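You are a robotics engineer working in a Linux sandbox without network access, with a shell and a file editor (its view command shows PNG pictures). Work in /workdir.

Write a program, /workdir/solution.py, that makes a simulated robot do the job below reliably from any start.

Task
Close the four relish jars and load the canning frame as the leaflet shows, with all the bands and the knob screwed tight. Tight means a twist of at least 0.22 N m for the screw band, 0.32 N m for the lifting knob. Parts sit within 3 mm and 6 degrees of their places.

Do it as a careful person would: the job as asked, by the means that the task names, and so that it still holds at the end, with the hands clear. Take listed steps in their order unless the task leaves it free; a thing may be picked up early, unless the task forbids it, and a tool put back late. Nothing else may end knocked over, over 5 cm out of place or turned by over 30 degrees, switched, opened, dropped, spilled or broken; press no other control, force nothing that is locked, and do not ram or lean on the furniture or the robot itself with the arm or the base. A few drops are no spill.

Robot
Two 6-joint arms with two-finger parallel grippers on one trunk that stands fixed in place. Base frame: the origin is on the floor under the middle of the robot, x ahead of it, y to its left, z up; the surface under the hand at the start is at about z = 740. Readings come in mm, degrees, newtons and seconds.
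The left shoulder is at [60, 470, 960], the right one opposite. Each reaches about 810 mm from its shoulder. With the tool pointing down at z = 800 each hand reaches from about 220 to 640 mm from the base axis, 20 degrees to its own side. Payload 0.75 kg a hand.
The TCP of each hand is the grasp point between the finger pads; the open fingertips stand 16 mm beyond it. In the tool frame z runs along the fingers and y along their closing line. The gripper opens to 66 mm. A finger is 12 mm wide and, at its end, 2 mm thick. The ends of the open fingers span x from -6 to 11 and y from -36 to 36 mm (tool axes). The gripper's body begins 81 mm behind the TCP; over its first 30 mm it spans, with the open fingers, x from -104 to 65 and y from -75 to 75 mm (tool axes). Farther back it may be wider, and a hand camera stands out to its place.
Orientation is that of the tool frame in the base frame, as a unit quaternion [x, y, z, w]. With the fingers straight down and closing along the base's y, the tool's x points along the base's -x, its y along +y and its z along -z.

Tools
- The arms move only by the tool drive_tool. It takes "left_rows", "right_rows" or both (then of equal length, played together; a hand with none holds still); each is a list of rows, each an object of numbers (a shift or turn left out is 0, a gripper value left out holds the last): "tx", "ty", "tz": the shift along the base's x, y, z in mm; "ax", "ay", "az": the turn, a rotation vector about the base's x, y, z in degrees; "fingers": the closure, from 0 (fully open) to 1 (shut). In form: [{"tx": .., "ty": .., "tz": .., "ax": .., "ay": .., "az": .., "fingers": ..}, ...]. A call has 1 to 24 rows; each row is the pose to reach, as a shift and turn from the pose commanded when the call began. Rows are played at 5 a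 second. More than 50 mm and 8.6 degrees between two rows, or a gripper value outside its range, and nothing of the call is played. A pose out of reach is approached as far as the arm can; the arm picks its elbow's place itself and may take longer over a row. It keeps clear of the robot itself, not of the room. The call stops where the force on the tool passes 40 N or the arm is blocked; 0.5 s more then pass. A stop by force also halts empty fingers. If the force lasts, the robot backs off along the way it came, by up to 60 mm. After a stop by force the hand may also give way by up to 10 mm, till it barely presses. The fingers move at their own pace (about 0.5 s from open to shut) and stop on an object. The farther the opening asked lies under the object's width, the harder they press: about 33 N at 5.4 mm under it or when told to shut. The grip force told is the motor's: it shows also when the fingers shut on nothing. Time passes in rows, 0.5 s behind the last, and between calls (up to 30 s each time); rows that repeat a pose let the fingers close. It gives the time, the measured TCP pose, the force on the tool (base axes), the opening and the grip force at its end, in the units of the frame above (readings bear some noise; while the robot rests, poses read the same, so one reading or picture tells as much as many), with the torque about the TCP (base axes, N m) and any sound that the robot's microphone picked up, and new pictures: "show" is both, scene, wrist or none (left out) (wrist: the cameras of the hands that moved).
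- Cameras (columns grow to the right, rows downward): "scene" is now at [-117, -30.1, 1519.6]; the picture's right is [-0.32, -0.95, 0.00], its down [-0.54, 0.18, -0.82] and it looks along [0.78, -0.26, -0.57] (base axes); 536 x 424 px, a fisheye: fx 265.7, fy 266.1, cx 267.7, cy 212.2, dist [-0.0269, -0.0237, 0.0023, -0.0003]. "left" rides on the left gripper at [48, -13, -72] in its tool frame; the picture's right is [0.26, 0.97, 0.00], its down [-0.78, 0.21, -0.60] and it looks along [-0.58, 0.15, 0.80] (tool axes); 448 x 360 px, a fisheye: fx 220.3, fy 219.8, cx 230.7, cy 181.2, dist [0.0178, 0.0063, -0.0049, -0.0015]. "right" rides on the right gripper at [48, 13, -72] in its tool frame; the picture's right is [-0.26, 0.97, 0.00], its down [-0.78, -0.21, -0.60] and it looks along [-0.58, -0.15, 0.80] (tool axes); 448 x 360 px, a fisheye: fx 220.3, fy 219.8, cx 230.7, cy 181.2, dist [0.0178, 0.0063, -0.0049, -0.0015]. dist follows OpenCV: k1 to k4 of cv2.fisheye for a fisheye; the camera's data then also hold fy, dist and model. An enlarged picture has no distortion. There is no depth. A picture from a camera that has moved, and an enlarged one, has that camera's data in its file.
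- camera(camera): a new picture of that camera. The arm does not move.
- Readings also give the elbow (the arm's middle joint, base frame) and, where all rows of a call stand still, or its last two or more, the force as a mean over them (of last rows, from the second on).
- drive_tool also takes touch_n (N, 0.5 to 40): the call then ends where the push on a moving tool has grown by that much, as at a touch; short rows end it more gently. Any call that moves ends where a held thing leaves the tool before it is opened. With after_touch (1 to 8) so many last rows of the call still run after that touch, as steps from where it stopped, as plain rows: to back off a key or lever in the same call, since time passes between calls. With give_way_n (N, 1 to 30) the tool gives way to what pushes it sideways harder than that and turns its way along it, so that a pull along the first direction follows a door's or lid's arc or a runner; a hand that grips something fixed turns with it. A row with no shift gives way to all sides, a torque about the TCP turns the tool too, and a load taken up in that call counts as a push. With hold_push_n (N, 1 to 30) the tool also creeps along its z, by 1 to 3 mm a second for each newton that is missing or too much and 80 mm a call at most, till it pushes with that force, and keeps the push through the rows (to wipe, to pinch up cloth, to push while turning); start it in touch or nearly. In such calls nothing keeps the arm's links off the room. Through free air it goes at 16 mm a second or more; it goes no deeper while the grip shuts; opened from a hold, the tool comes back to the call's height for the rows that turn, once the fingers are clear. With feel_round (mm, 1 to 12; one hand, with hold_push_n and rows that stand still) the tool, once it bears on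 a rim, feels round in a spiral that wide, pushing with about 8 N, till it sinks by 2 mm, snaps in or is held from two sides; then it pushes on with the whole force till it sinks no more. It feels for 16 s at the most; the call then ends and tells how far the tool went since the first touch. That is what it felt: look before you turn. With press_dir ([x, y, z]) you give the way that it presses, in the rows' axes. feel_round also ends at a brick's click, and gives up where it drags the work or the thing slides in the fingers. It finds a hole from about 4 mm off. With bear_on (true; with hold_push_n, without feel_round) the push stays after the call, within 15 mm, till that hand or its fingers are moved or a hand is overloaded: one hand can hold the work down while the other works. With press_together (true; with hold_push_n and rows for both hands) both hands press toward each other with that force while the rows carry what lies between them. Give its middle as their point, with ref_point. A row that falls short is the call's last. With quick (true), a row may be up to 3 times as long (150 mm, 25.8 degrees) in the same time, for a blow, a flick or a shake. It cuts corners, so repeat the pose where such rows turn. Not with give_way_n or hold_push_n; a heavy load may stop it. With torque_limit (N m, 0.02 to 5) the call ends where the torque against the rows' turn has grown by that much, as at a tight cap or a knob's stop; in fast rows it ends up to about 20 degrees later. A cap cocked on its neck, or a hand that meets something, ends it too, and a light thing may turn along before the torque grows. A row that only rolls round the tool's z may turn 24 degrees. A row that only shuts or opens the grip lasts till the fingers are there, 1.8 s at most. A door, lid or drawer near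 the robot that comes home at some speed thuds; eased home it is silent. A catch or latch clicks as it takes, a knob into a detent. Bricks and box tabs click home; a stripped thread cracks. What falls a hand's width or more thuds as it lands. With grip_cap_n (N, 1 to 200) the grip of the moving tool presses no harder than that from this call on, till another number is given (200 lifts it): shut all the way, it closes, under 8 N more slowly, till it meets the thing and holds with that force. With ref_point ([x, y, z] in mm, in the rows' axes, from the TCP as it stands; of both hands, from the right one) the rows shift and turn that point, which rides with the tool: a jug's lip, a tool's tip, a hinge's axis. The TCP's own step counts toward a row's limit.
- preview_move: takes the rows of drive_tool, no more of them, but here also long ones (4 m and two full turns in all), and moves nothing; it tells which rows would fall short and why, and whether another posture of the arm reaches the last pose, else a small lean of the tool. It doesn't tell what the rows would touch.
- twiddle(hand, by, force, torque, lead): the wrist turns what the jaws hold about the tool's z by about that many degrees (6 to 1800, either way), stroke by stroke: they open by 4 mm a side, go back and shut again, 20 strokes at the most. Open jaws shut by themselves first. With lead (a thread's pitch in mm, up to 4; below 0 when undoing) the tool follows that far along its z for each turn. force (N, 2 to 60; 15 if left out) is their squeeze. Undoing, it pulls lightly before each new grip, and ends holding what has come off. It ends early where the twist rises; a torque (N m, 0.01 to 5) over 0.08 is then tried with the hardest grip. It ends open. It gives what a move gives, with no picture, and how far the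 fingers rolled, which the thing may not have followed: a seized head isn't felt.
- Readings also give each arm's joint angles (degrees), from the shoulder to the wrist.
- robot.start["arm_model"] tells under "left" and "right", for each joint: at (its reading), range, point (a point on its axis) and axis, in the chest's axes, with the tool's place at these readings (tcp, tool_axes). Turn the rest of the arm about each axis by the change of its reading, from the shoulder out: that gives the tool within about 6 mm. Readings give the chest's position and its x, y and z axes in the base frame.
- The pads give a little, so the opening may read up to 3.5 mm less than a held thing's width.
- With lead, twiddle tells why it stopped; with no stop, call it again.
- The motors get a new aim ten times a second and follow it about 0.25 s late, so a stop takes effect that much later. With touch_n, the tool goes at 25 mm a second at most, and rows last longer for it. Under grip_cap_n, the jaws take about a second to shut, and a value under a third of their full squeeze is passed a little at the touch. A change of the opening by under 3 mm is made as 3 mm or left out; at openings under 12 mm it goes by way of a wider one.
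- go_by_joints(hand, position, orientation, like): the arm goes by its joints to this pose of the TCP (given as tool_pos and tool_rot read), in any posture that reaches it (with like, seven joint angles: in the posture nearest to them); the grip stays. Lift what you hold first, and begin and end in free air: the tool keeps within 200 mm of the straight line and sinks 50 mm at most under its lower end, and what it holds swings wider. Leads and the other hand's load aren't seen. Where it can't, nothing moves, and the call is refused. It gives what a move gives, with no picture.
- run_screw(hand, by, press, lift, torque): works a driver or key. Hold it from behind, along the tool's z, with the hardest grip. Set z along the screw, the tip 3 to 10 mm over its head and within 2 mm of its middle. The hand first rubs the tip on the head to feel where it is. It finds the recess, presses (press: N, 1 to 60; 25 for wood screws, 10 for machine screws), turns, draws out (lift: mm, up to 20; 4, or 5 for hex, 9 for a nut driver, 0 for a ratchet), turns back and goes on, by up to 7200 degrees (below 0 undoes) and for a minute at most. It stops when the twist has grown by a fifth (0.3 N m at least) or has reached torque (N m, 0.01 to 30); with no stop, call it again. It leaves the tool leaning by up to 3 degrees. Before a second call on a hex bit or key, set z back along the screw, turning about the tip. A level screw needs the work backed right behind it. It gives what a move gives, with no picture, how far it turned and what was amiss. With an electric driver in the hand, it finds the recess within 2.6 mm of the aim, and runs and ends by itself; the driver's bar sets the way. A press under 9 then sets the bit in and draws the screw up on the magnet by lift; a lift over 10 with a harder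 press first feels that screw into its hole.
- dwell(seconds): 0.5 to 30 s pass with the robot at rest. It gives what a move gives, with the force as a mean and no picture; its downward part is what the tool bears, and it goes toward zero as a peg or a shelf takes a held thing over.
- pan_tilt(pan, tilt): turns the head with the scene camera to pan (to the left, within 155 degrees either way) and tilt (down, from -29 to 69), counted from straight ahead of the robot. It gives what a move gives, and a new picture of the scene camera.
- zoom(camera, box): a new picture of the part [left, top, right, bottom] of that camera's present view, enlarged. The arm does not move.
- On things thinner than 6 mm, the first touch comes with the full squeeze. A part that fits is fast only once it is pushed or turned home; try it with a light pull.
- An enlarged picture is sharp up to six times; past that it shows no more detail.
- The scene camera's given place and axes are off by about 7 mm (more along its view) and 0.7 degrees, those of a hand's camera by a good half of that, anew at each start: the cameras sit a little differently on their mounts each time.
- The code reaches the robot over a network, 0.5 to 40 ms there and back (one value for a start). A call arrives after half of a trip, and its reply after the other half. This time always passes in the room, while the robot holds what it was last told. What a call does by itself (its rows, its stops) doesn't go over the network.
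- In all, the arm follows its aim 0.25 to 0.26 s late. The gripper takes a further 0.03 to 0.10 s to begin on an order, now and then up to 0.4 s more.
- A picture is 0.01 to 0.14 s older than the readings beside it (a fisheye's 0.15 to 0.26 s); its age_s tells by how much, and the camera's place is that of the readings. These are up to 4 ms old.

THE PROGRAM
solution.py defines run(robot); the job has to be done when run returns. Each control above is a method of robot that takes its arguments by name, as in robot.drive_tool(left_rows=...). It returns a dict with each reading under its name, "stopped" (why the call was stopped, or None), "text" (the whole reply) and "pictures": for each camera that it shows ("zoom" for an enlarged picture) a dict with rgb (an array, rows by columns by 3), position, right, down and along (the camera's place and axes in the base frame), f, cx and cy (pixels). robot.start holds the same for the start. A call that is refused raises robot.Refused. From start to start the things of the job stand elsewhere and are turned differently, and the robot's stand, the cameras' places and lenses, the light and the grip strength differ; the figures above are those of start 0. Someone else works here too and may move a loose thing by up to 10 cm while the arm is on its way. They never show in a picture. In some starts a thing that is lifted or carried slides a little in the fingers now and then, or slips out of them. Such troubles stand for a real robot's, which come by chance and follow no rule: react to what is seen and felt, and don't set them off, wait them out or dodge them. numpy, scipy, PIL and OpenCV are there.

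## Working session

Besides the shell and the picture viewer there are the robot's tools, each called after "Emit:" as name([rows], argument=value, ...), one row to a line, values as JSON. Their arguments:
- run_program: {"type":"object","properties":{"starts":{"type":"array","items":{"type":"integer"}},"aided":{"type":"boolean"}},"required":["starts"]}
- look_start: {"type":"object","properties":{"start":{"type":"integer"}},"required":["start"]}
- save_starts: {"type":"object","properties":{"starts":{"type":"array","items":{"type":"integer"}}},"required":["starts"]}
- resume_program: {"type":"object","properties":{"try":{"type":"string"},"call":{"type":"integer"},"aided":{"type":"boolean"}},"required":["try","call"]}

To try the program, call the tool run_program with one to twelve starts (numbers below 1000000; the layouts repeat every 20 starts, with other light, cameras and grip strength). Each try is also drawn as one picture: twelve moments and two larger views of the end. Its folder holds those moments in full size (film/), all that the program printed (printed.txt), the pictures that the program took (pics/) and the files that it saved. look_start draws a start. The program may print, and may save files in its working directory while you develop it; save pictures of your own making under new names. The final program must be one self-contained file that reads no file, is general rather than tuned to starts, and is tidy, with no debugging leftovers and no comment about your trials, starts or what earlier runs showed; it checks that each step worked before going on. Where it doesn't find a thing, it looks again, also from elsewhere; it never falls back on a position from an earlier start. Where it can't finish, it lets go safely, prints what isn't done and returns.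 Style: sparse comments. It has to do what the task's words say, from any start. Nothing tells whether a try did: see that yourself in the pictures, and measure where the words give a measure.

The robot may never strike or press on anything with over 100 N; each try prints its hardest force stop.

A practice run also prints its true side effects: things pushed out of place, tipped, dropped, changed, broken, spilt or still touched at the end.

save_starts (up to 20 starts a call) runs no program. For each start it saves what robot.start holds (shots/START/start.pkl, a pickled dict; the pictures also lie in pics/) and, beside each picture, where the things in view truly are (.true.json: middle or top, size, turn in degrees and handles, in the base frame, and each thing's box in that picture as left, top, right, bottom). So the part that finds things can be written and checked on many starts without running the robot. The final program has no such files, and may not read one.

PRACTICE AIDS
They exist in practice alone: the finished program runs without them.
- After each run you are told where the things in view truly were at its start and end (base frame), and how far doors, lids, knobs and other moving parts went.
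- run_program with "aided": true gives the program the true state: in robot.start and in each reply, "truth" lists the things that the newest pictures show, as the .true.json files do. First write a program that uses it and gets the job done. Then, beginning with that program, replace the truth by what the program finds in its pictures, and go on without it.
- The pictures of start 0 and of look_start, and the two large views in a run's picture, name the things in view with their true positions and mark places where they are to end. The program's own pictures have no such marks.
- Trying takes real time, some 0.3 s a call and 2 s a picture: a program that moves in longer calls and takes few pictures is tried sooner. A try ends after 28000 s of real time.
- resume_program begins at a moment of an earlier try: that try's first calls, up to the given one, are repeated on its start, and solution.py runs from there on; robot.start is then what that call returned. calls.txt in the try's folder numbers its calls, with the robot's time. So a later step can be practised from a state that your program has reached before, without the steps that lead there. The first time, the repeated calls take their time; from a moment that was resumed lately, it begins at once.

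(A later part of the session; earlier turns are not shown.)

```bash
cd /workdir; cat src/g_job.py
```

```text
# ---------------------------------------------------------------- the steps of the leaflet

ORDER = ("plate", "jar", "ring", "lid", "band", "cross", "knob")
LEVELS = {"plate": 6, "jar": 6, "ring": 78, "lid": 76, "band": 71.5, "cross": 90.5, "knob": 108.5}
BEARERS = {"plate": "base", "jar": "plate", "ring": "jar", "lid": "jar", "band": "jar", "cross": "base", "knob": "base"}
HOLES = PITCH * np.array([(1, 1), (1, -1), (-1, 1), (-1, -1)])
LOOKOUTS = [((-28, 0, 0), 0), ((-10, 40, 0), 20), ((-10, -40, 0), 20), ((0, 0, 0), 0), ((30, 0, 0), 20)]
STROKE = 160


def across(off):
    """The facings at which the fingers close about along this direction."""
    return [bearing(off) + turn + slant for turn in (90, -90) for slant in (0, 12, -12)]


class Job(Handler):
    def seat(self, kind, on, aside=(0, 0)):
        """Where the underside of a part belongs."""
        return apply(on.pose, (*aside, 0)) * (1, 1, 0) + (TABLE + LEVELS[kind]) * UP

    def bare_jar(self, kind):
        return next(jar for jar in self.of("jar") if all(p.on is not jar for p in self.of(kind)))

    def candidates(self, kind, near=None):
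        """The loose parts of a kind: fallen ones first, then the nearest to the frame or to this point."""
        near = self.one("base").at if near is None else near
        return sorted(self.loose(kind), key=lambda p: (not p.fallen, norm(p.at - near)))

    def place_of(self, part):
        if part.kind == "jar":
            nearest = lambda on: min((self.seat("jar", on, hole) for hole in HOLES), key=lambda p: norm(p - part.at))
            return (nearest(part.on) + nearest(part.on.on)) / 2
        return self.seat(part.kind, part.on)

    def attach(self, part, on, above=0.0):
        part.on, part.level, part.fallen = on, TABLE + LEVELS[part.kind] + above, False
        part.pose = upright(part.pose, part.level)

    def detach(self, part):
        """Counts a part as loose again, so that it is taken and placed anew."""
        part.on, part.level, part.fallen = None, part.at[2], True
        raise Trouble(f"the {part.kind} does not sit as it should")

    def sight_from(self, poses, sight):
        """Looks from one pose after another, till what is sought shows."""
        trouble = Trouble("there is no place to look from")
        for T in poses:
            self.travel(self.left, T)
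            try:
                return sight()
            except Trouble as unseen:
                trouble = unseen
        raise trouble

    def draw_near(self, T, sight):
        """Carries a jar up to the frame, and looks at both before lifting it over the edge."""
        arm, base = self.left, self.one("base")
        way = self.way_to(arm, T, arm.points())
        while way and np.abs((inv(base.pose) @ way[-1] @ arm.grip)[:2, 3]).max() < 122:
            way.pop()
        if len(way) > 2:
            arm.follow(way)
            self.check_grip(arm)
            with suppress(Trouble):
                sight(14, 5)

    def bring(self, seat, entry, sight, yaw=None, R=None):
        """Holds the part just over its seat, having seen both from aside and from there."""
        arm = self.left
        free = R is None
        if free:
            poses = placings(arm.grip, seat() + 5 * UP, yaw and yaw())
            _, k = self.best(arm, poses, hand_points(HOLDS[arm.held.kind].opening), slack=.5,
                             carry=Carry(arm.held, arm.grip, arm.pose))
            if k is None:
                raise Trouble(f"the {arm.held.kind} can't be placed as it is held")
            R = poses[k][:3, :3]

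        def pose(height):
            turn = yaw_of(frame(R=R) @ arm.grip)
            turn += wrap(yaw() - turn, 90) if yaw else 0
            if free:
                return standing(*seat() + height * UP, turn) @ inv(arm.grip)
            return frame(seat() + height * UP - R @ arm.grip[:3, 3], R)

        lookouts = [(R @ aside * (1, 1, 0), max(entry + 28, CRUISE - 15 - seat()[2]) + rise) for aside, rise in LOOKOUTS]
        if arm.held.kind == "jar":
            lookouts.insert(0, (np.zeros(3), entry + 22))
            self.draw_near(pose(entry + 22), sight)
        spots = (arm.drawn_in(frame(aside) @ pose(height)) for aside, height in lookouts)
        spots = (T for T in spots if self.passable(arm, [T], arm.points(), 8))
        self.sight_from(islice(spots, 3), lambda: (self.check_grip(arm), sight(14, 5)))
        over = pose(max(entry + 20, (arm.pose @ arm.grip)[2, 3] - seat()[2]))
        arm.follow(arm.path(arm.pose, over, 15) + arm.path(over, pose(entry + 13), 12))
        with suppress(Trouble):
            sight(0, 1)
        arm.move(pose(entry + 9), 5)
        return apply(pose(0), arm.tip)

    def insert(self, point, entry, spacing, bite=4.0):
        """Lowers the held part till it is in by so much; where it meets a rim, it tries the nearest spot that is left."""
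        arm, tried, drift = self.left, [], np.zeros(3)
        spots = sorted(square_grid(4 * spacing, spacing / 4), key=norm)
        for _ in range(20):
            spot = next(s for s in spots if all(norm(s - other) > .8 * spacing for other in tried))
            arm.settle(point + spot + (entry + (13 if tried else 6)) * UP, .35 * spacing, 4.5, 5)
            arm.lower(point + spot - drift + (entry - bite - 1) * UP, 2.5, 2.5)
            note("peck", arm.held.kind, spot[:2], arm.at - point, arm.force)
            tried.append((arm.at - point) * (1, 1, 0))
            if arm.at[2] < point[2] + entry - bite:
                return point + tried[-1]
            drift = np.clip(drift + .4 * (tried[-1] - spot), -2, 2)
            arm.move(up(arm.pose, 15), 6)
        raise Trouble(f"the {arm.held.kind} does not go in")

    def push_home(self, point, within=3.5):
        arm = self.left
        for attempt in range(6):
            arm.lower(point - 5 * UP, 3, 3)
            note("home", arm.held.kind, arm.at - point, arm.force)
            if arm.at[2] < point[2] + within:
                return arm.bear(1)
            arm.bear(7)
            arm.wiggle(3 + attempt)
        raise Trouble(f"the {arm.held.kind} does not go down")

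    def leave(self, on, height, above=0.0):
        arm, part = self.left, self.left.held
        self.release(arm)
        self.attach(part, on, above)
        arm.move(up(arm.pose, height), 10)

    def hover(self, point, opening, facings=FACINGS, x=3.0):
        """The easiest upright pose with the fingertips round a point."""
        poses = [frame(point - pointing(f) @ (x, 0, 16), pointing(f)) for f in facings]
        _, k = self.best(self.left, poses, hand_points(opening)[hand_points(opening)[:, 2] < 0])
        if k is None:
            raise Trouble("the frame is out of the left hand's reach")
        return poses[k]

    def compare(self, part, root, spread, radius=None):
        """Measures a part against what bears it, in one picture; tells whether it was seen."""
        arm, before = self.left, [p.pose for p in self.parts]
        point = part.at + .6 * part.shape.height * UP
        view = arm.hide_fingers(arm.picture(point, radius or 1.5 * part.shape.radius + 10), arm.gap)
        turns = range(-42, 43, 7) if part.kind in SQUARE else [0]
        in_place = [standing(*self.place_of(part), yaw_of(part.pose) + turn) @ inv(part.pose) for turn in turns]
        best = .4, before
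        for motion in *in_place, frame(seek([view], self.stack(part), self.parts, 7)):
            self.shift(part, motion)
            share = self.measure([view], root, 2.5, freed=(part, spread))
            if share > best[0]:
                best = share, [p.pose for p in self.parts]
            self.restore(before)
        self.restore(best[1])
        return best[1] is not before

    def misfit(self, part, radius=None):
        """How far a part is off its place, and its axis; one that is not there is given up for lost."""
        for attempt in range(2):
            root = part.on if part.on.kind == "jar" else self.one("base")
            if self.compare(part, root, (3, 3, 3, 7, 7, 5), radius):
                off = part.at - self.place_of(part)
                note("sits", part.kind, off, part.pose[:2, 2] * 57.3)
                return off, part.pose[:3, 2]
            self.view_from_above(part, 60 + 60 * attempt)
            self.look_at_frame(self.left, 16)
        self.lose(part)
        raise Trouble(f"the {part.kind} is not on the {part.on.kind}")

    def askew(self, part):
        return wrap(yaw_of(part.pose) - yaw_of(part.on.pose) - 45 * (part.kind == "cross"), 90)

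    def confirm(self, part, aside, rise, tilt, radius=None):
        off, _ = self.misfit(part, radius)
        if norm(off[:2]) > aside or off[2] > rise or tilt_of(part.pose) > tilt:
            self.detach(part)
        part.pose = upright(part.pose, part.level)

    def sight_frame(self, half, aside):
        self.look_at_frame(self.left, half, aside)

    def sight_jar(self, jar):
        return lambda half, aside: self.look(self.left, jar, half, aside, jar.at + 78 * UP, 48)

    def sight_post(self, half, aside):
        base = self.one("base")
        self.look(self.left, base, half, aside, base.at + 95 * UP, 75)

    def place_plate(self):
        arm, base, plate = self.left, self.one("base"), self.candidates("plate")[0]
        if norm((plate.at - base.at)[:2]) > 150:
            self.drag(25)
        seat, yaw = lambda: self.seat("plate", base), lambda: yaw_of(base.pose)
        self.fetch([plate], seat, 0, yaw(), 50, 90)
        for _ in range(3):
            point = self.insert(self.bring(seat, 90, self.sight_frame, yaw), 86, 2.2, 10)
            self.push_home(point, 16)
            if arm.at[2] < point[2] + 6:
                return self.leave(base, 90)
        raise Trouble("the plate's legs stand on the rim")

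    def check_plate(self, plate):
        self.confirm(plate, 3.5, 7, 5)
        note("plate yaw", self.askew(plate))
        if abs(self.askew(plate)) > 6:
            self.detach(plate)
        plate.on.pose = standing(*plate.on.at, yaw_of(plate.on.pose) + self.askew(plate))

    def place_jar(self):
        arm, plate = self.left, self.one("plate")
        self.drag(40)
        holes = [h for h in HOLES if all(norm(jar.at - self.seat("jar", plate, h)) > 20 for jar in self.of("jar") if jar.on)]
        # Near holes first; of the last two the far one, so that no jar has to be lifted over another.
        hole = (max if len(holes) == 2 else min)(holes, key=lambda h: norm(self.seat("jar", plate, h) - arm.shoulder))
        jars = self.candidates("jar", np.array([self.top[0, 0] + 150, plate.at[1] + 100, TABLE]))
        seat = lambda: self.seat("jar", plate, hole)
        self.fetch(jars, seat, steepest=0 if norm((seat() - arm.shoulder)[:2]) < 570 else 35)
        point = self.bring(seat, 24, self.sight_frame)
        self.push_home(self.insert(point, 24, 2.0, 7))
        self.leave(plate, 60)

    def check_jar(self, jar):
        self.confirm(jar, 5, 6, 6, 75)

    def place_ring(self):
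        """Hooks the ring's far side over the jar's lip and lets the near side down."""
        while self.drag(12):
            pass
        arm, jar = self.left, self.bare_jar("ring")
        seat = lambda: self.seat("ring", jar)
        self.fetch(self.candidates("ring"), seat, 10)
        side = np.sign(arm.grip[1, 3])
        level = frame(arm.grip[:3, 3], pointing(0))
        poses = [T @ frame(R=rot((10 * side, 0, 0))) for T in placings(level, seat() + 15 * UP)]
        _, k = self.best(arm, poses, hand_points(14))
        if k is None:
            raise Trouble("the frame is out of the left hand's reach")
        R = poses[k][:3, :3]
        far = side * unit(R[:, 1] * (1, 1, 0))
        point = self.bring(lambda: seat() + 2 * far + 3.3 * UP, 6, self.sight_jar(jar), R=R)
        arm.settle(point + 12 * UP, .4, 4)
        arm.lower(point, 2, 2.5)
        note("ring down", arm.at - point, arm.force)
        arm.nudge(arm.steps_for(0, point - 3.5 * far - arm.at), 2)
        ring = arm.held
        self.release(arm, 14)
        self.attach(ring, jar)
        ring.pose = frame(seat())
        arm.move(up(arm.pose, 25), 8)

    def view_from_above(self, part, height=30):
        T = self.hover(part.at + (part.shape.height + height) * UP, 60)
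        self.move_near(frame(-20 * T[:3, 0]) @ T, 66)

    def move_near(self, T, opening):
        """Goes to a pose over the frame; directly if that is close by and clear."""
        arm = self.left
        path = arm.path(arm.pose, T, 12)
        if not arm.parked and norm(T[:3, 3] - arm.pose[:3, 3]) < 70 and arm.passes(path) and all(
                clearance(apply(X, hand_points(w)), self.parts, 4) > 3 for X in path for w in (round(arm.gap), opening)):
            arm.follow(path, fingers=1 - opening / 66)
        else:
            self.travel(arm, T, opening)

    def touch(self, point, opening, facings=FACINGS, x=3.0, stay=False):
        """Sets the fingertips down on something at about this point; tells how much higher that is."""
        arm = self.left
        self.move_near(up(self.hover(point, opening, facings, x), 16), opening)
        point = point - x * arm.pose[:3, 0]
        arm.settle(point + 14 * UP, .5, 4)
        arm.lower(point - 5 * UP, 2, 2.2)
        note("touch", arm.at - point, arm.force)
        height = arm.at[2] - point[2]
        if not stay:
            arm.move(up(arm.pose, 20), 8)
        return height

    def pinch(self, point, off, wide, narrow):
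        """Closes the fingers evenly round a point, along the line on which something lies off it."""
        arm = self.left
        self.move_near(up(self.hover(point, wide, across(off)), 22), wide)
        point = point - 3 * arm.pose[:3, 0]
        arm.settle(point + 18 * UP, .4, 4)
        if arm.lower(point, 2.5, 2.2) or arm.at[2] < point[2] + 2:
            arm.settle(point, .4, 4, 3)
            arm.set_fingers(narrow, 4)
            note("pinch", arm.at - point, arm.gap)
            arm.set_fingers(wide)
        arm.move(up(arm.pose, 24), 8)

    def check_ring(self, ring):
        jar = ring.on
        for _ in range(6):
            self.view_from_above(ring)
            off, axis = self.misfit(ring)
            if norm(off[:2]) < 1.0 and off[2] < 1.3 and norm(axis[:2]) < .04:
                return self.attach(ring, jar)
            if norm(off[:2]) > 9:
                break
            if norm(off[:2]) > 1.0:
                self.pinch(jar.at + 69 * UP, off, 60, 44)
            else:
                self.touch(jar.at + 76 * UP, 42, across(axis))
        self.detach(ring)

    def place_lid(self):
        arm, jar = self.left, self.bare_jar("lid")
        seat = lambda: self.seat("lid", jar)
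        self.fetch(self.candidates("lid"), seat, 4, steepest=25)
        point = self.bring(seat, 6, self.sight_jar(jar))
        arm.settle(point + 10 * UP, .35, 2.5)
        arm.lower(point, 2.5, 2.5)
        note("lid down", arm.at - point, arm.force)
        arm.bear(1)
        self.leave(jar, 20)

    def check_lid(self, lid):
        jar = lid.on
        for _ in range(4):
            self.view_from_above(lid)
            off, _ = self.misfit(lid)
            if norm(off[:2]) > 7:
                break
            if norm(off[:2]) > 2:
                self.pinch(self.place_of(lid) + 8 * UP, off, 62, 45)
            elif self.touch(self.place_of(lid) + 12 * UP, 24) < 1.8:
                return self.attach(lid, jar)
        self.detach(lid)

    def grip_to_turn(self, part):
        """Takes a band or the knob where it sits, with the wrist wound back."""
        arm, hold = self.left, HOLDS[part.kind]
        T = Grasp(bearing(part.at - arm.shoulder), 0, -STROKE).pose(part)
        self.move_near(up(T, 26), hold.opening - 3)
        (self.sight_jar(part.on) if part.kind == "band" else self.sight_post)(4, 2)
        point = apply(Grasp(0).pose(part), arm.tip) * (1, 1, 0) + (part.level + hold.height + hold.depth - 16) * UP
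        arm.settle(point + 22 * UP, .5, 5)
        arm.lower(point, 3, 3)
        arm.set_fingers(0, 4)
        note("regrip", part.kind, arm.at - point, arm.gap, part.at[2] - part.level)
        if not hold.fits(arm.gap):
            raise Trouble(f"the fingers missed the {part.kind}")

    def turn(self, part, press, limit, steps):
        """Turns what the fingers hold as far as the wrist goes, or till the twist passes a limit."""
        arm = self.left
        arm.bear(press)
        top = arm.at[2]
        for _ in range(steps):
            arm.load(press * UP, .6, 2 * STROKE / steps)
            note("turn", part.kind, arm.at - part.at, arm.force, arm.twist)
            if arm.twist > limit:
                break
        part.level = max(part.level - max(0.0, top - arm.at[2]), TABLE + LEVELS[part.kind])

    def let_go(self, part):
        arm = self.left
        arm.bear(0)
        arm.set_fingers(HOLDS[part.kind].opening - 3)
        part.pose = upright(part.pose, part.level)
        arm.move(up(arm.pose, 24), 8)

    def place_band(self):
        arm, jar = self.left, self.bare_jar("band")
        seat = lambda: self.seat("band", jar)
        self.fetch(self.candidates("band"), seat, 6, steepest=25)
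        point = self.insert(self.bring(seat, 16.5, self.sight_jar(jar)), 16.5, 1.4)
        for radius in 3, 4, 5:
            arm.lower(point, 2.5, 2.5)
            note("band down", arm.at - point, arm.force)
            if arm.at[2] < point[2] + 6.5:
                break
            arm.bear(7)
            arm.wiggle(radius)
        arm.bear(1)
        self.leave(jar, 24, np.clip(arm.at[2] - point[2], 5, 12))

    def twist_band(self, band, side):
        """Turns the band by the fingertips on its top, pressing the jar down and against its hole so that it holds."""
        arm, twists = self.left, [0.0] * 3
        try:
            for k in range(20):
                x, y = arm.pose[:3, :2].T
                arm.load(31.5 * UP + (k > 1) * (7 * side * y + x * np.clip(arm.force @ x, -5, 5)), .6, 3.5 * (k > 3), .5)
                lever = (band.at - arm.at) / 1e3
                twists.append(arm.twist - max(0, np.cross(lever, arm.force)[2]))
                note("twist", lever * 1e3, arm.force, twists[-1])
                if np.mean(twists[-3:]) > .32 or norm(lever[:2]) > .008:
                    break
        except Trouble:
            arm.relax()
        arm.bear(1)
        arm.move(up(arm.pose, 20), 8)
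        return max(np.convolve(twists, np.ones(3) / 3))

    def centre_jar(self, band):
        jar = band.on
        for _ in range(3):
            self.view_from_above(band)
            self.compare(jar, jar.on.on, (3, 3, .02, .02, .02, .1), 85)
            off = jar.at - self.place_of(jar)
            note("centre", off, judge())
            if norm(off[:2]) < 1.2:
                return
            self.pinch(band.at - off * (1, 1, 0) + 7 * UP, off, 64, 48)
            self.shift(jar, frame(-off * (1, 1, 0)))

    def check_band(self, band):
        arm, jar, best = self.left, band.on, 0.0
        for attempt in range(8):
            for _ in range(0 if best > .15 else 2 if band.level > TABLE + LEVELS["band"] + 3 else 1):
                self.grip_to_turn(band)
                self.turn(band, 12, .2, 4)
                self.let_go(band)
            self.view_from_above(band)
            self.sight_jar(jar)(4, 2)
            height = self.touch(self.place_of(band) + 19 * UP, 45, [bearing(band.at - arm.shoulder) + 20], 1.5, True)
            self.attach(band, jar, max(0.0, height))
            if height > 2.5:
                arm.move(up(arm.pose, 20), 8)
                continue
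            best = max(best, self.twist_band(band, (-1) ** attempt))
            note("tight", best)
            if best > max(.26, .3 - .01 * attempt):
                self.attach(band, jar)
                return self.centre_jar(band)
        raise Trouble("a band does not get tight")

    def place_cross(self):
        base = self.one("base")
        seat, yaw = lambda: self.seat("cross", base), lambda: yaw_of(base.pose) + 45
        self.fetch(self.candidates("cross"), seat, 0, yaw(), 10)
        point = self.bring(seat, 27.5, self.sight_post, yaw)
        self.push_home(self.insert(point, 27.5, 2.8, 8))
        self.leave(base, 50)

    def check_cross(self, cross):
        self.confirm(cross, 3, 4, 5)
        note("cross yaw", self.askew(cross))
        if abs(self.askew(cross)) > 3.5:
            self.detach(cross)

    def place_knob(self):
        """Starts the knob on its thread, and lets go only once it holds against a light pull."""
        arm, base = self.left, self.one("base")
        seat = lambda: self.seat("knob", base)
        knob = self.fetch(self.candidates("knob"), seat, 10)
        for peck in [np.zeros(3)] + [heading(a) for a in range(0, 360, 60)]:
            point = self.bring(seat, 9.5, self.sight_post, R=pointing(bearing(base.at - arm.shoulder), 0, -STROKE))
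            arm.settle(point + 1.3 * peck + 14 * UP, .3, 2.5)
            note("checkpoint", "knob")
            arm.lower(point + 1.3 * peck, 2, 2.5)
            note("knob down", arm.at - point, arm.force)
            self.turn(knob, 6, .4, 4)
            if arm.held_down():
                arm.bear(0)
                self.leave(base, 24, 4)
                knob.pose = frame(seat() + 4 * UP)
                return
        raise Trouble("the knob does not take the thread")

    def check_knob(self, knob):
        arm = self.left
        for _ in range(12):
            self.grip_to_turn(knob)
            self.turn(knob, 12, .4, 8)
            twist = arm.twist
            if twist > .4:
                arm.load(12 * UP, .6, 8)
                twist = arm.twist
            note("tight", twist, knob.level - TABLE)
            self.let_go(knob)
            if twist > .4:
                return
        raise Trouble("the knob does not get tight")

    def free_hand(self, arm):
        if not arm.parked:
            arm.relax()
            if arm.held:
                arm.held.pose = arm.pose @ arm.grip
            if arm.held and arm.gap > 1.5:
                self.set_down(arm)
            elif arm.squeeze > 5:
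                arm.held = None
                arm.set_fingers(min(66, arm.gap + 12))
            arm.held = None

    def retrieve(self, kind, near=None):
        """Hunts for a part; one that has landed in its place counts as put there, and is checked in its turn."""
        part = self.hunt(kind, near)
        for on in self.of(BEARERS.get(kind)) if part else ():
            vacant, part.on = kind == "jar" or all(p.on is not on for p in self.of(kind)), on
            off = part.at - self.place_of(part)
            if vacant and norm(off[:2]) < 6 and off[2] < 11 and tilt_of(part.pose) < 10:
                return self.attach(part, on, max(0.0, off[2]) * (kind in ("band", "knob")))
            part.on = None

    def recover(self):
        """Frees the hands, and looks at the table afresh."""
        for arm in self.arms:
            self.free_hand(arm)
        self.survey()
        lost, self.lost = self.lost, []
        for part in lost:
            if len(self.of(part.kind)) < self.COUNTS[part.kind]:
                self.retrieve(part.kind, part.middle)

    def get_bearings(self, tilt):
        for arm in self.arms:
            self.park(arm)
        self.parts.clear()
        self.head.face_table(tilt)
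        tiles = self.survey(("jar", "band", "knob", "ring", "lid"))
        self.calibrate(tiles)
        self.take_stock(tiles)
        self.calibrate(tiles + self.look_round(self.right) + self.look_round(self.left))
        self.survey()
        for arm in self.arms:
            self.feel_table(arm)

    def begin(self):
        for tilt in 50, 44, 56:
            with suppress(Trouble):
                return self.get_bearings(tilt)
        raise Trouble("the table could not be made out")

    def missing(self):
        """How many parts of each kind are not yet in place, in the leaflet's order."""
        counts = {kind: self.COUNTS[kind] - sum(p.done for p in self.of(kind)) for kind in ORDER}
        return {kind: count for kind, count in counts.items() if count > 0}

    def search(self, kind):
        """Looks for a part with the hands' cameras, then in the frame and in any posture."""
        count = len(self.of(kind))
        self.search_by_hand(kind)
        if len(self.of(kind)) == count:
            self.retrieve(kind, self.one("base").at)
        if len(self.of(kind)) == count:
            raise Trouble(f"a {kind} is missing")

    def advance(self, kind):
        part = next((p for p in self.of(kind) if p.on and not p.done), None)
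        if part:
            getattr(self, f"check_{kind}")(part)
            part.done = True
            note("checkpoint", kind + str(sum(p.done for p in self.of(kind))))
        elif self.loose(kind):
            getattr(self, f"place_{kind}")()
        else:
            self.search(kind)

    def work(self):
        setbacks, upset = Counter(), False
        while self.missing():
            kind = next(iter(self.missing()))
            try:
                if upset:
                    self.recover()
                upset = False
                self.advance(kind)
            except Trouble as trouble:
                note("trouble", trouble)
                setbacks[kind], upset = setbacks[kind] + 1, True
                if setbacks[kind] > 12:
                    raise

    def finish(self):
        """Lets go of anything that is still held, and takes both hands away."""
        for arm in self.arms:
            with suppress(Trouble):
                self.free_hand(arm)
            with suppress(Trouble):
                self.park(arm)


def run(robot):
    job = Job(robot)
    try:
        job.begin()
        job.work()
    except Trouble as trouble:
        print(f"Stopped: {trouble}.")
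    finally:
        job.finish()
    undone = ", ".join(f"{count} x {kind}" for kind, count in job.missing().items())
    print(f"Not in place or not tight: {undone}." if undone else "The frame is loaded; bands and knob are tight.")
```

```bash
cd /workdir; cat src/f_handle.py
```

```text
# ---------------------------------------------------------------- taking, carrying and setting down

class Hold(NamedTuple):
    height: float
    depth: float
    opening: float
    gap: float

    def fits(self, gap):
        return abs(gap - self.gap) < min(2.6, .47 * self.gap)


# Where the pads meet a part, how far along the fingers that is, and the opening before and after.
HOLDS = {"base": Hold(102, 10, 34, 7), "plate": Hold(39, 11, 40, 19), "jar": Hold(49, 11, 66, 55),
         "ring": Hold(2, 14.5, 22, 3), "lid": Hold(10, 13, 58, 45.5), "band": Hold(12, 10, 65, 52),
         "cross": Hold(13.5, 10, 42, 23), "knob": Hold(16, 11, 50, 35)}
FACINGS = np.arange(-180, 180, 15)
LEANS = (0, 10, 15, 20, 25, 30, 35, 40, 45, 50)
CRUISE = TABLE + 148
PACE = 13.0
JAWS = lattice((-2.5, -5, 16), (9, 5, 20), 4)


class Grasp(NamedTuple):
    facing: float
    lean: float = 0.0
    roll: float = 0.0
    side: float = 0.0

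    def pose(self, part):
        """Rings are taken by their wall, on this side; parts that get screwed, on the wrist's axis."""
        hold, R = HOLDS[part.kind], pointing(self.facing, self.lean, self.roll)
        point, x = apply(part.pose, (0, 0, hold.height)), 3.0
        if part.kind == "ring":
            point = point + 21.6 * self.side * unit(np.cross(part.pose[:3, 2], R[:, 0] * (1, 1, 0)))
            x -= np.clip(18 * R[2, 0], -5, 5)
        elif part.kind in ("band", "knob") and not self.lean:
            x = 0.0
        return frame(point - R @ (x, 0, hold.depth), R)


def grasps(part, lean):
    """The ways to take a part at a lean, in sets that hold it alike. The fingers close square to its axis."""
    facings, tipped = FACINGS, part.fallen and part.kind != "ring"
    if tipped:
        facings = [f for f in FACINGS + bearing(part.pose[:3, 2]) if abs(heading(f + 90) @ part.pose[:3, 2]) < .09]
    sets = [[Grasp(facing, lean, roll, side) for facing in facings]
            for roll in ((0, 180) if lean else (0,)) for side in ((1, -1) if part.kind == "ring" else (0,))]
    return [[g] for alike in sets for g in alike] if tipped or part.kind in SQUARE else sets


class Carry(NamedTuple):
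    """A part, how it lies in the hand, and the tool's pose from which it is carried."""
    part: Part
    grip: np.ndarray
    origin: np.ndarray

    @property
    def points(self):
        return np.vstack([hand_points(HOLDS[self.part.kind].opening), apply(self.grip, self.part.bulk.points)])


def placings(grip, point, yaw=None):
    """The tool's poses with the held part standing at a point."""
    return [standing(*point, turn) @ inv(grip) for turn in (FACINGS if yaw is None else yaw + np.arange(0, 360, 90))]


class Handler(Bench):
    def room(self, T, points, enough=10.0, load=None):
        """How clear of everything but the load these points on the tool stay on their way down to a pose."""
        P, others = apply(T, points), [p for p in self.parts if p is not load]
        if P[:, 2].min() < TABLE - 2:
            return min(0.0, P[:, 2].min() - TABLE + 3)
        return min(clearance(P + height * UP, others, enough) for height in (0, 12, 35))

    def aloft(self, arm, T, points):
        """The pose over this one at which the points pass over everything on the table."""
        return arm.drawn_in(up(T, max(0, CRUISE - apply(T, points)[:, 2].min())))

    def route(self, arm, origin, T, points, load=None):
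        """A way across the table from over one pose to over another; a jar stays level on it."""
        start, end = self.aloft(arm, origin, points), self.aloft(arm, T, points)
        middle = (start[:3, 3] + end[:3, 3]) / 2
        routes = [[], [up(start, 70), up(end, 70)]]
        routes += [[frame(middle + (-back, 0, rise), X[:3, :3])] for back in (0, 70) for rise in (0, 70)
                   for X in (start, end)]
        for stops in routes + [[self.ready(arm)]] * (load is None or load.kind != "jar"):
            stops = [start, *stops, end]
            way = [X for a, b in zip(stops, stops[1:]) for X in arm.path(a, b, 25 if load else 40)]
            if self.passable(arm, way, points):
                return way
        return None

    def best(self, arm, poses, points, extra=0.0, slack=0.0, carry=None):
        """The cost and the index of the pose that is easiest to reach and has room."""
        costs = np.array([arm.strain(T, slack) for T in poses]) + extra
        if carry:
            costs += [norm(offset(T, carry.origin)[3:]) / 500 for T in poses]
        best = np.inf, None
        for k in np.argsort(costs):
            T = poses[k]
            if costs[k] >= best[0]:
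                break
            if self.passable(arm, [arm.drawn_in(up(T, 60)), self.aloft(arm, T, points)], points, 8):
                room = self.room(T, points, load=carry.part if carry else arm.held)
                cost = costs[k] + 10 / room - 1 if room > 1.5 else np.inf
                if carry and cost < best[0]:
                    way = self.route(arm, carry.origin, T, carry.points, carry.part)
                    cost += roundabout(np.array([X[:3, 3] for X in way])) / 60 if way else np.inf
                if cost < best[0]:
                    best = cost, k
        return best

    def hindrance(self, spots):
        """How far the frame would have to stay from where the left hand works best, with a jar on each spot."""
        base = self.one("base")
        way = np.linspace(base.at, self.left.shoulder * (1, 1, 0) + 475 * heading(-16) + TABLE * UP, 12)
        blocked = np.abs((spots[:, None] - way) @ base.pose[:3, :2]).max(2) < 130
        return np.max(blocked * np.linalg.norm(way - way[-1], axis=1), 1)

    def free_spots(self, part, steepest=0, farthest=np.inf):
        """Places for a part, each with what it costs the left hand to get on from there, the cheapest first."""
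        low, high = self.top
        spots = lattice((*low + 60, TABLE), (*high - 60, TABLE), 18)
        reach = np.linalg.norm((spots - self.left.shoulder)[:, :2], axis=1)
        lean = np.maximum(reach - 558, 0) / 4
        costs = np.linalg.norm(spots - part.at, axis=1) / 150 + (lean / 15) ** 2 + 4 * (lean > steepest)
        costs[(reach < 330) | (reach > farthest)] = np.inf
        if part.kind == "jar":
            costs += self.hindrance(spots) / 40
        disc = np.vstack([circle(r, z, n=r)[0] for r in (8, 20, 32, 44) for z in (5, 20)])
        others, found = [p for p in self.parts if p is not part], []
        for k in np.argsort(costs)[:np.isfinite(costs).sum()]:
            if all(norm(spots[k] - other) > 24 for _, other in found) and clearance(disc + spots[k], others, 3) > 2:
                found.append((costs[k], spots[k]))
        return found

    def staging(self, arm, carry, spots, slack=0.0):
        """The cost and the tool's pose for setting a part down on one of the spots."""
        part, grip, _ = carry
        low, high = self.top
        on_top = lambda P: np.all((P[:, :2] > low + 10) & (P[:, :2] < high - 10))
        best, tips_below = (np.inf, None), max(0, -apply(inv(grip), carry.points)[:, 2].min())
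        for price, spot in spots if tips_below < 5 else ():
            if price < best[0] and norm((spot - arm.shoulder)[:2]) < 590 + 200 * norm(grip[2, :2]):
                poses = [T for T in placings(grip, spot + tips_below * UP) if on_top(apply(T @ grip, part.bulk.points))]
                cost, k = self.best(arm, poses, carry.points, slack=slack, carry=carry)
                if cost + price < best[0]:
                    best = cost + price, poses[k]
        return best

    def plan(self, part, arms, steepest, then):
        """The cheapest arm and grasp, where then(arm, carry) prices what is to follow."""
        points, best = hand_points(HOLDS[part.kind].opening), (np.inf, None, None)
        for lean in (lean for lean in LEANS if lean <= steepest):
            price = (lean / 15) ** 2
            for arm in arms:
                for alike in grasps(part, lean) if price < best[0] else ():
                    poses = [g.pose(part) for g in alike]
                    on_rail = [part.kind == "ring" and clearance(apply(T, JAWS), self.of("rails"), 1) < .5 for T in poses]
                    cost, k = self.best(arm, poses, points, 3 * np.array(on_rail))
                    if cost + price < best[0]:
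                        T = poses[k]
                        pose = upright(part.pose, part.at[2]) if part.kind == "ring" else part.pose
                        slant = 180 - tilt_of(inv(T) @ pose)
                        cost += (max(lean, slant) / 15) ** 2
                        cost += then(arm, Carry(part, inv(T) @ pose, T)) if slant < 66 and cost < best[0] else np.inf
                        if cost < best[0]:
                            best = cost, arm, alike[k]
        return best[1:]

    def track(self, arm, start, end):
        """A line between two spots on which the load has bare table under it as far as can be."""
        low, high = self.top
        spots = lattice((*low, TABLE), (*high, TABLE), 10)[:, :2]
        tree, reach = KDTree(spots), np.linalg.norm(spots - arm.shoulder[:2], axis=1)
        first, last = ends = tree.query([start, end])[1]
        costs = 1 + 30 * ((reach > max(570, *reach[ends])) | (reach < min(300, *reach[ends])))
        costs += 4 * np.any((spots < low + 55) | (spots > high - (135, 55)), 1)
        for part in (p for p in self.parts if p is not arm.held):
            P = apply(part.pose, part.bulk.points)
            for things in P, P[P[:, 2] > TABLE + 45]:
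                costs += 4 * (KDTree(things[:, :2]).query(spots)[0] < min(arm.held.bulk.radius, 90) + 16)
        a, b = tree.query_pairs(24, output_type="ndarray").T
        links = csr_matrix((np.linalg.norm(spots[a] - spots[b], axis=1) * (costs[a] + costs[b]), (a, b)), (tree.n,) * 2)
        onward, stops = dijkstra(links, False, last, True)[1], [first]
        while stops[-1] != last:
            stops.append(onward[stops[-1]])
        return np.vstack([start, spots[stops[2:-2]], end])

    def detour(self, arm, T):
        """The way to a pose with the load led along its track."""
        under = lambda X: (X @ arm.grip)[:2, 3]
        track = self.track(arm, under(arm.pose), under(T))
        way = arm.path(arm.pose, T, PACE * (norm(offset(T, arm.pose)[:3]) + 1) / (mileage(track)[-1] + 1))
        return [frame((*spot - under(X), 0)) @ X for X, spot in zip(way, resampled(track, len(way)))]

    def skim(self, arm, way, T, points):
        """Brings a way down as far as the things under it allow, so that a load that slips does not fall far."""
        others, low = [p for p in self.parts if p is not arm.held], []
        room = lambda X: clearance(apply(up(X, -8), points), others, 12)
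        for over in (arm.pose, *way):
            heights = np.arange(TABLE + 26, CRUISE + 6, 6) - apply(over, points)[:, 2].min()
            poses = [arm.drawn_in(up(over, height)) for height in heights]
            enough = min(room(poses[-1]), clearance(apply(up(poses[0], 12), points), self.of("rails"), 12)) - 1
            low.append(next((X for X in poses if arm.passes([X]) and room(X) > enough), poses[-1]))
        spots = np.array([X[:3, 3] for X in (arm.pose, *low, T)])
        slope = lambda X: np.max(spots[:, 2] - 1.5 * np.linalg.norm((spots - X[:3, 3])[:, :2], axis=1)) - X[2, 3]
        stops = [arm.pose] + [arm.drawn_in(up(X, slope(X))) for X in low] + [T]
        return [X for a, b in zip(stops, stops[1:]) if norm(offset(b, a)) > 1 or b is T for X in line(a, b, 1.3 * PACE, 8)]

    def way_to(self, arm, T, points):
        """Up, across and down to a pose; with a load, low over the table."""
        self.use(arm)
        if arm.held:
            way = self.skim(arm, self.detour(arm, T), T, points)
            if self.passable(arm, way, points):
                return way
        way = self.route(arm, arm.pose, T, points, arm.held)
        if not way:
            raise Trouble(f"the {arm.side} arm has no way there")
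        if arm.held and self.passable(arm, skimmed := self.skim(arm, way, T, points), points):
            return skimmed
        rise = self.aloft(arm, arm.pose, points)[2, 3] - arm.pose[2, 3]
        return arm.path(arm.pose, up(arm.pose, rise), 18) * int(rise > 2) + way + arm.path(way[-1], T, 22)

    def travel(self, arm, T, opening=None):
        way = self.way_to(arm, T, arm.points(max(arm.gap, opening or 0)))
        arm.follow(way, fingers=None if opening is None else 1 - opening / 66)

    def retire(self, arm):
        if not arm.parked:
            self.travel(arm, self.ready(arm))

    def park(self, arm):
        if self.parts and not arm.parked and norm(arm.pose[:3, 3] - self.ready(arm)[:3, 3]) > 30:
            self.retire(arm)
        super().park(arm)

    def peer(self, point, radius):
        """Pictures of what lies round a point, taken from above on three sides of it."""
        arm, views = min(self.arms, key=lambda a: norm((point - a.shoulder)[:2]) - 60 * a.sign), []
        for turn in 100, 0, -100:
            facing = bearing(point - arm.shoulder) + turn
            for back in 0, 60, 120:
                spot = point * (1, 1, 0) + 50 * heading(facing + 180) - back * heading(facing - turn)
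                T = arm.drawn_in(frame(spot + (TABLE + 185) * UP, pointing(facing)))
                if self.passable(arm, [T], hand_points(66), 15):
                    self.travel(arm, T, 66)
                    views.append(arm.hide_fingers(arm.picture(point, radius), 66))
                    break
        return views

    def hunt(self, kind, near=None):
        """Searches for a part that may have fallen: round where it was last, then wherever the head sees the like."""

        def suspects():
            if near is not None:
                yield near
            tiles, (low, high) = self.survey(()), self.top
            matches = [any_posture(tiles, kind, spot, self.parts) for spot in lattice((*low + 110, 0), (*high - 110, 0), 230)]
            yield from (part.middle for share, part in sorted(matches, key=lambda m: -m[0])[:3] if share > .45)

        for spot in suspects():
            views = self.peer(spot * (1, 1, 0) + (TABLE + 35) * UP, 110 + .6 * SHAPES[kind].radius)
            share, part = any_posture(views, kind, spot, self.parts)
            note("hunt", kind, spot, share, part, views)
            if share > .7:
                part.level, part.fallen = part.at[2], True
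                if kind == "ring" and tilt_of(part.pose) > 90:
                    part.pose = part.pose @ frame(4 * UP, rot((180, 0, 0)))
                if tilt_of(part.pose) < 3 and part.at[2] < TABLE + 3:
                    part = Part(kind, upright(part.pose, TABLE))
                self.parts.append(part)
                return part
        return None

    def feel_table(self, arm):
        """Touches the table on a free spot, to learn how far the fingertips reach beyond the camera."""
        low, high = self.top
        spots = lattice((*low + 30, TABLE), (*high - 30, TABLE), 15)
        spots = spots[np.argsort(np.abs(np.linalg.norm((spots - arm.shoulder)[:, :2], axis=1) - 460))]
        for spot in spots[:400]:
            T = frame(spot + 16 * UP, pointing(bearing(spot - arm.shoulder)))
            if self.room(up(T, 2), hand_points(20), 25) > 18 and self.best(arm, [up(T, 2)], hand_points(20))[1] == 0:
                self.travel(arm, up(T, 18), 20)
                if not arm.lower(spot - 7 * UP, 2, 2.2) and arm.at[2] < TABLE + 6:
                    note("table", arm.side, arm.at - spot, arm.force)
                    arm.errors[[8, 11]] -= arm.at[2] - TABLE
                    arm.pose = arm.true_pose(arm.q, arm.errors)
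                return

    def close_on(self, arm, part, grasp, sight):
        """Brings the fingers round a part, guided by two looks, and shuts them."""
        hold = HOLDS[part.kind]
        self.travel(arm, up(grasp.pose(part), 62), hold.opening)
        sight(16)
        arm.move(up(grasp.pose(part), 22), 12)
        sight(0)
        if self.room(grasp.pose(part), hand_points(hold.opening)) < -1.5:
            raise Trouble(f"there is no room for the fingers at the {part.kind}")
        point = apply(grasp.pose(part), arm.tip)
        arm.settle(point + 22 * UP, 1.0, 6)
        arm.lower(point, 3, 3)
        note("at grasp", part.kind, grasp, arm.at - point, arm.force)
        if arm.at[2] > point[2] + 3:
            raise Trouble(f"the fingers met something above the {part.kind}")
        grip = inv(arm.pose) @ part.pose
        arm.set_fingers(0, 4)
        if not hold.fits(arm.gap):
            arm.set_fingers(hold.opening)
            raise Trouble(f"the fingers missed the {part.kind}")
        grip[1, 3] -= apply(grip, (0, 0, hold.height))[1] - 21.6 * np.sign(grip[1, 3]) * (part.kind == "ring")
        return grip

    def take(self, arm, part, grasp):
        """Lifts a part; tells whether it lies well in the fingers."""
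        grip = self.close_on(arm, part, grasp, lambda half: self.look(arm, part, half, 3 + half / 4))
        arm.move(up(arm.pose, 28), 8)
        arm.held, arm.grip, part.on, part.level, part.fallen = part, grip, None, TABLE, False
        return self.check_grip(arm) < 4.5 and tilt_of(part.pose) < 5

    def release(self, arm, opening=None):
        part = arm.held
        part.pose = arm.pose @ arm.grip
        arm.set_fingers(opening or HOLDS[part.kind].opening)
        arm.held = None

    def set_down(self, arm, spots=()):
        """Stands the held part on one of these spots, or on any that is free."""
        part, grip = arm.held, arm.grip
        part.pose = arm.pose @ grip
        if part.kind == "ring":
            grip = inv(arm.pose) @ upright(part.pose, apply(part.pose, BULKS["ring"].points)[:, 2].min())
        _, T = self.staging(arm, Carry(part, grip, arm.pose), [*spots, *self.free_spots(part)], .5)
        if T is None:
            raise Trouble(f"there is no free spot for the {part.kind}")
        self.travel(arm, up(T, 30))
        point = apply(T, arm.tip)
        arm.lower(point - 7 * UP, 3, 2.5)
        note("set down", part.kind, arm.at - point, arm.force)
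        arm.bear(1)
        self.release(arm)
        part.pose = upright(part.pose, TABLE)
        arm.move(up(arm.pose, 30), 10)

    def fetch(self, parts, seat, above=0, yaw=None, steepest=0, entry=0):
        """Gets one of the parts into the left hand so that it can be placed; if need be by way of free spots."""

        def placing(arm, carry):
            poses = placings(carry.grip, seat() + above * UP, yaw)
            too_high = [np.inf if arm.strain(up(T, entry), .2) == np.inf else 0 for T in poses]
            return self.best(arm, poses, hand_points(HOLDS[carry.part.kind].opening), too_high, carry=carry)[0]

        for _ in range(6):
            for part in parts:
                arm, grasp = self.plan(part, [self.left], steepest, placing)
                direct, spots = arm is not None, []
                if not direct:
                    nearer = np.clip(norm((part.at - self.left.shoulder)[:2]) - 30, 558, 700)
                    spots = self.free_spots(part, steepest, nearer)
                    arm, grasp = self.plan(part, self.arms, 50, lambda arm, carry: self.staging(arm, carry, spots)[0])
                if arm:
                    break
            else:
                raise Trouble(f"the {part.kind} is out of reach")
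            note("fetch", part.kind, part.at, arm.side, direct, grasp)
            if self.take(arm, part, grasp) and direct:
                return part
            self.set_down(arm, spots)
            parts = [part]
            if part.kind == "jar":
                self.drag(40)
        raise Trouble(f"the {part.kind} could not be taken level")

    def drag_plan(self, gain):
        """Arm, grasp and the shifts by which the frame gets nearer to where the left hand works best."""
        base = self.one("base")
        others = [p for p in self.parts if p not in self.stack(base)]
        outline = apply(base.pose, np.vstack([P for z in (4, 12) for P, _ in square(86, z)]))
        sweep = circle(192, TABLE + 175)[0]
        low, high = self.top
        rings = [] if self.loose("jar") else self.loose("ring")
        fallen = [p for p in others if p.fallen]
        away = lambda part, spot: np.abs((part.middle - spot) @ base.pose[:3, :2]).max()
        if any(away(p, base.at) < 85 for p in fallen):
            return None

        def cost(spot):
            reach = norm((spot - self.left.shoulder)[:2])
            cramped = max(0, -clearance(sweep + spot * (1, 1, 0), self.of("rails"), 1))
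            crowded = sum(max(0, 150 - away(p, spot)) for p in rings) + sum(2 * max(0, 170 - away(p, spot)) for p in fallen)
            return max(0, reach - 475) + 3 * max(0, 430 - reach) + cramped + crowded + .15 * max(0, 330 - spot[1])

        def leg(a, b):
            return [a + (b - a) * t for t in np.linspace(1, 0, int(norm(b - a) / 12) + 2)]

        shifts = square_grid(270, 10)
        corners = outline[:, :2].min(0), outline[:, :2].max(0)
        shifts = shifts[np.all((corners[0] + shifts[:, :2] > low + 15) & (corners[1] + shifts[:, :2] < high - 15), 1)]
        costs = np.array([cost(base.at + s) + .05 * norm(s) for s in shifts])
        margin = min(9, clearance(outline, others, 10) - 1)
        points = hand_points(HOLDS["base"].opening)
        for k in np.argsort(costs):
            if costs[k] > cost(base.at) - gain:
                break
            if clearance(outline + shifts[k], others, 13) < 12:
                continue
            for via in np.array([(0, 0, 0), (30, 0, 0), (60, 0, 0), (60, 60, 0)]):
                way = leg(via, shifts[k]) + leg(0 * via, via)
                if all(clearance(outline + s, others, 13) > margin for s in way):
                    break
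            else:
                continue
            for lean in LEANS + (55,):
                for arm in self.arms:
                    alike = [g for each in grasps(base, lean) for g in each]
                    poses = [g.pose(base) for g in alike]
                    extra = [max(arm.strain(frame(s) @ T) for s in (shifts[k], (via + shifts[k]) / 2, via)) for T in poses]
                    _, n = self.best(arm, poses, points, extra)
                    if n is not None and all(clearance(apply(frame(s) @ poses[n], points), others, 6) > 5 for s in way):
                        return arm, alike[n], [via, shifts[k]][not via.any():]
        return None

    def look_at_frame(self, arm, half, aside=None):
        base = self.one("base")
        self.look(arm, base, half, aside or 3 + half / 4, base.at + 60 * UP, 130)

    def drag(self, gain=35):
        """Slides the frame by its post."""
        plan, base = self.drag_plan(gain), self.one("base")
        if plan is None:
            return False
        arm, grasp, shifts = plan
        note("drag", base.at, shifts[-1], arm.side, grasp, shifts)
        origin = base.at
        self.close_on(arm, base, grasp, lambda half: self.look_at_frame(arm, half))
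        start, held = arm.at, frame((origin - base.at) * (1, 1, 0)) @ arm.pose
        try:
            for shift in shifts:
                arm.move(frame(shift) @ held, 5)
                note("dragged", arm.at - apply(frame(shift) @ held, arm.tip), arm.force)
                arm.settle(apply(frame(shift) @ held, arm.tip), 4, 6, 4)
                note("dragged", arm.at - apply(frame(shift) @ held, arm.tip), arm.force)
        finally:
            self.shift(base, frame((arm.at - start) * (1, 1, 0)))
        arm.relax()
        arm.set_fingers(HOLDS["base"].opening)
        arm.move(up(arm.pose, 50), 15)
        self.look_at_frame(arm, 16)
        return True
```

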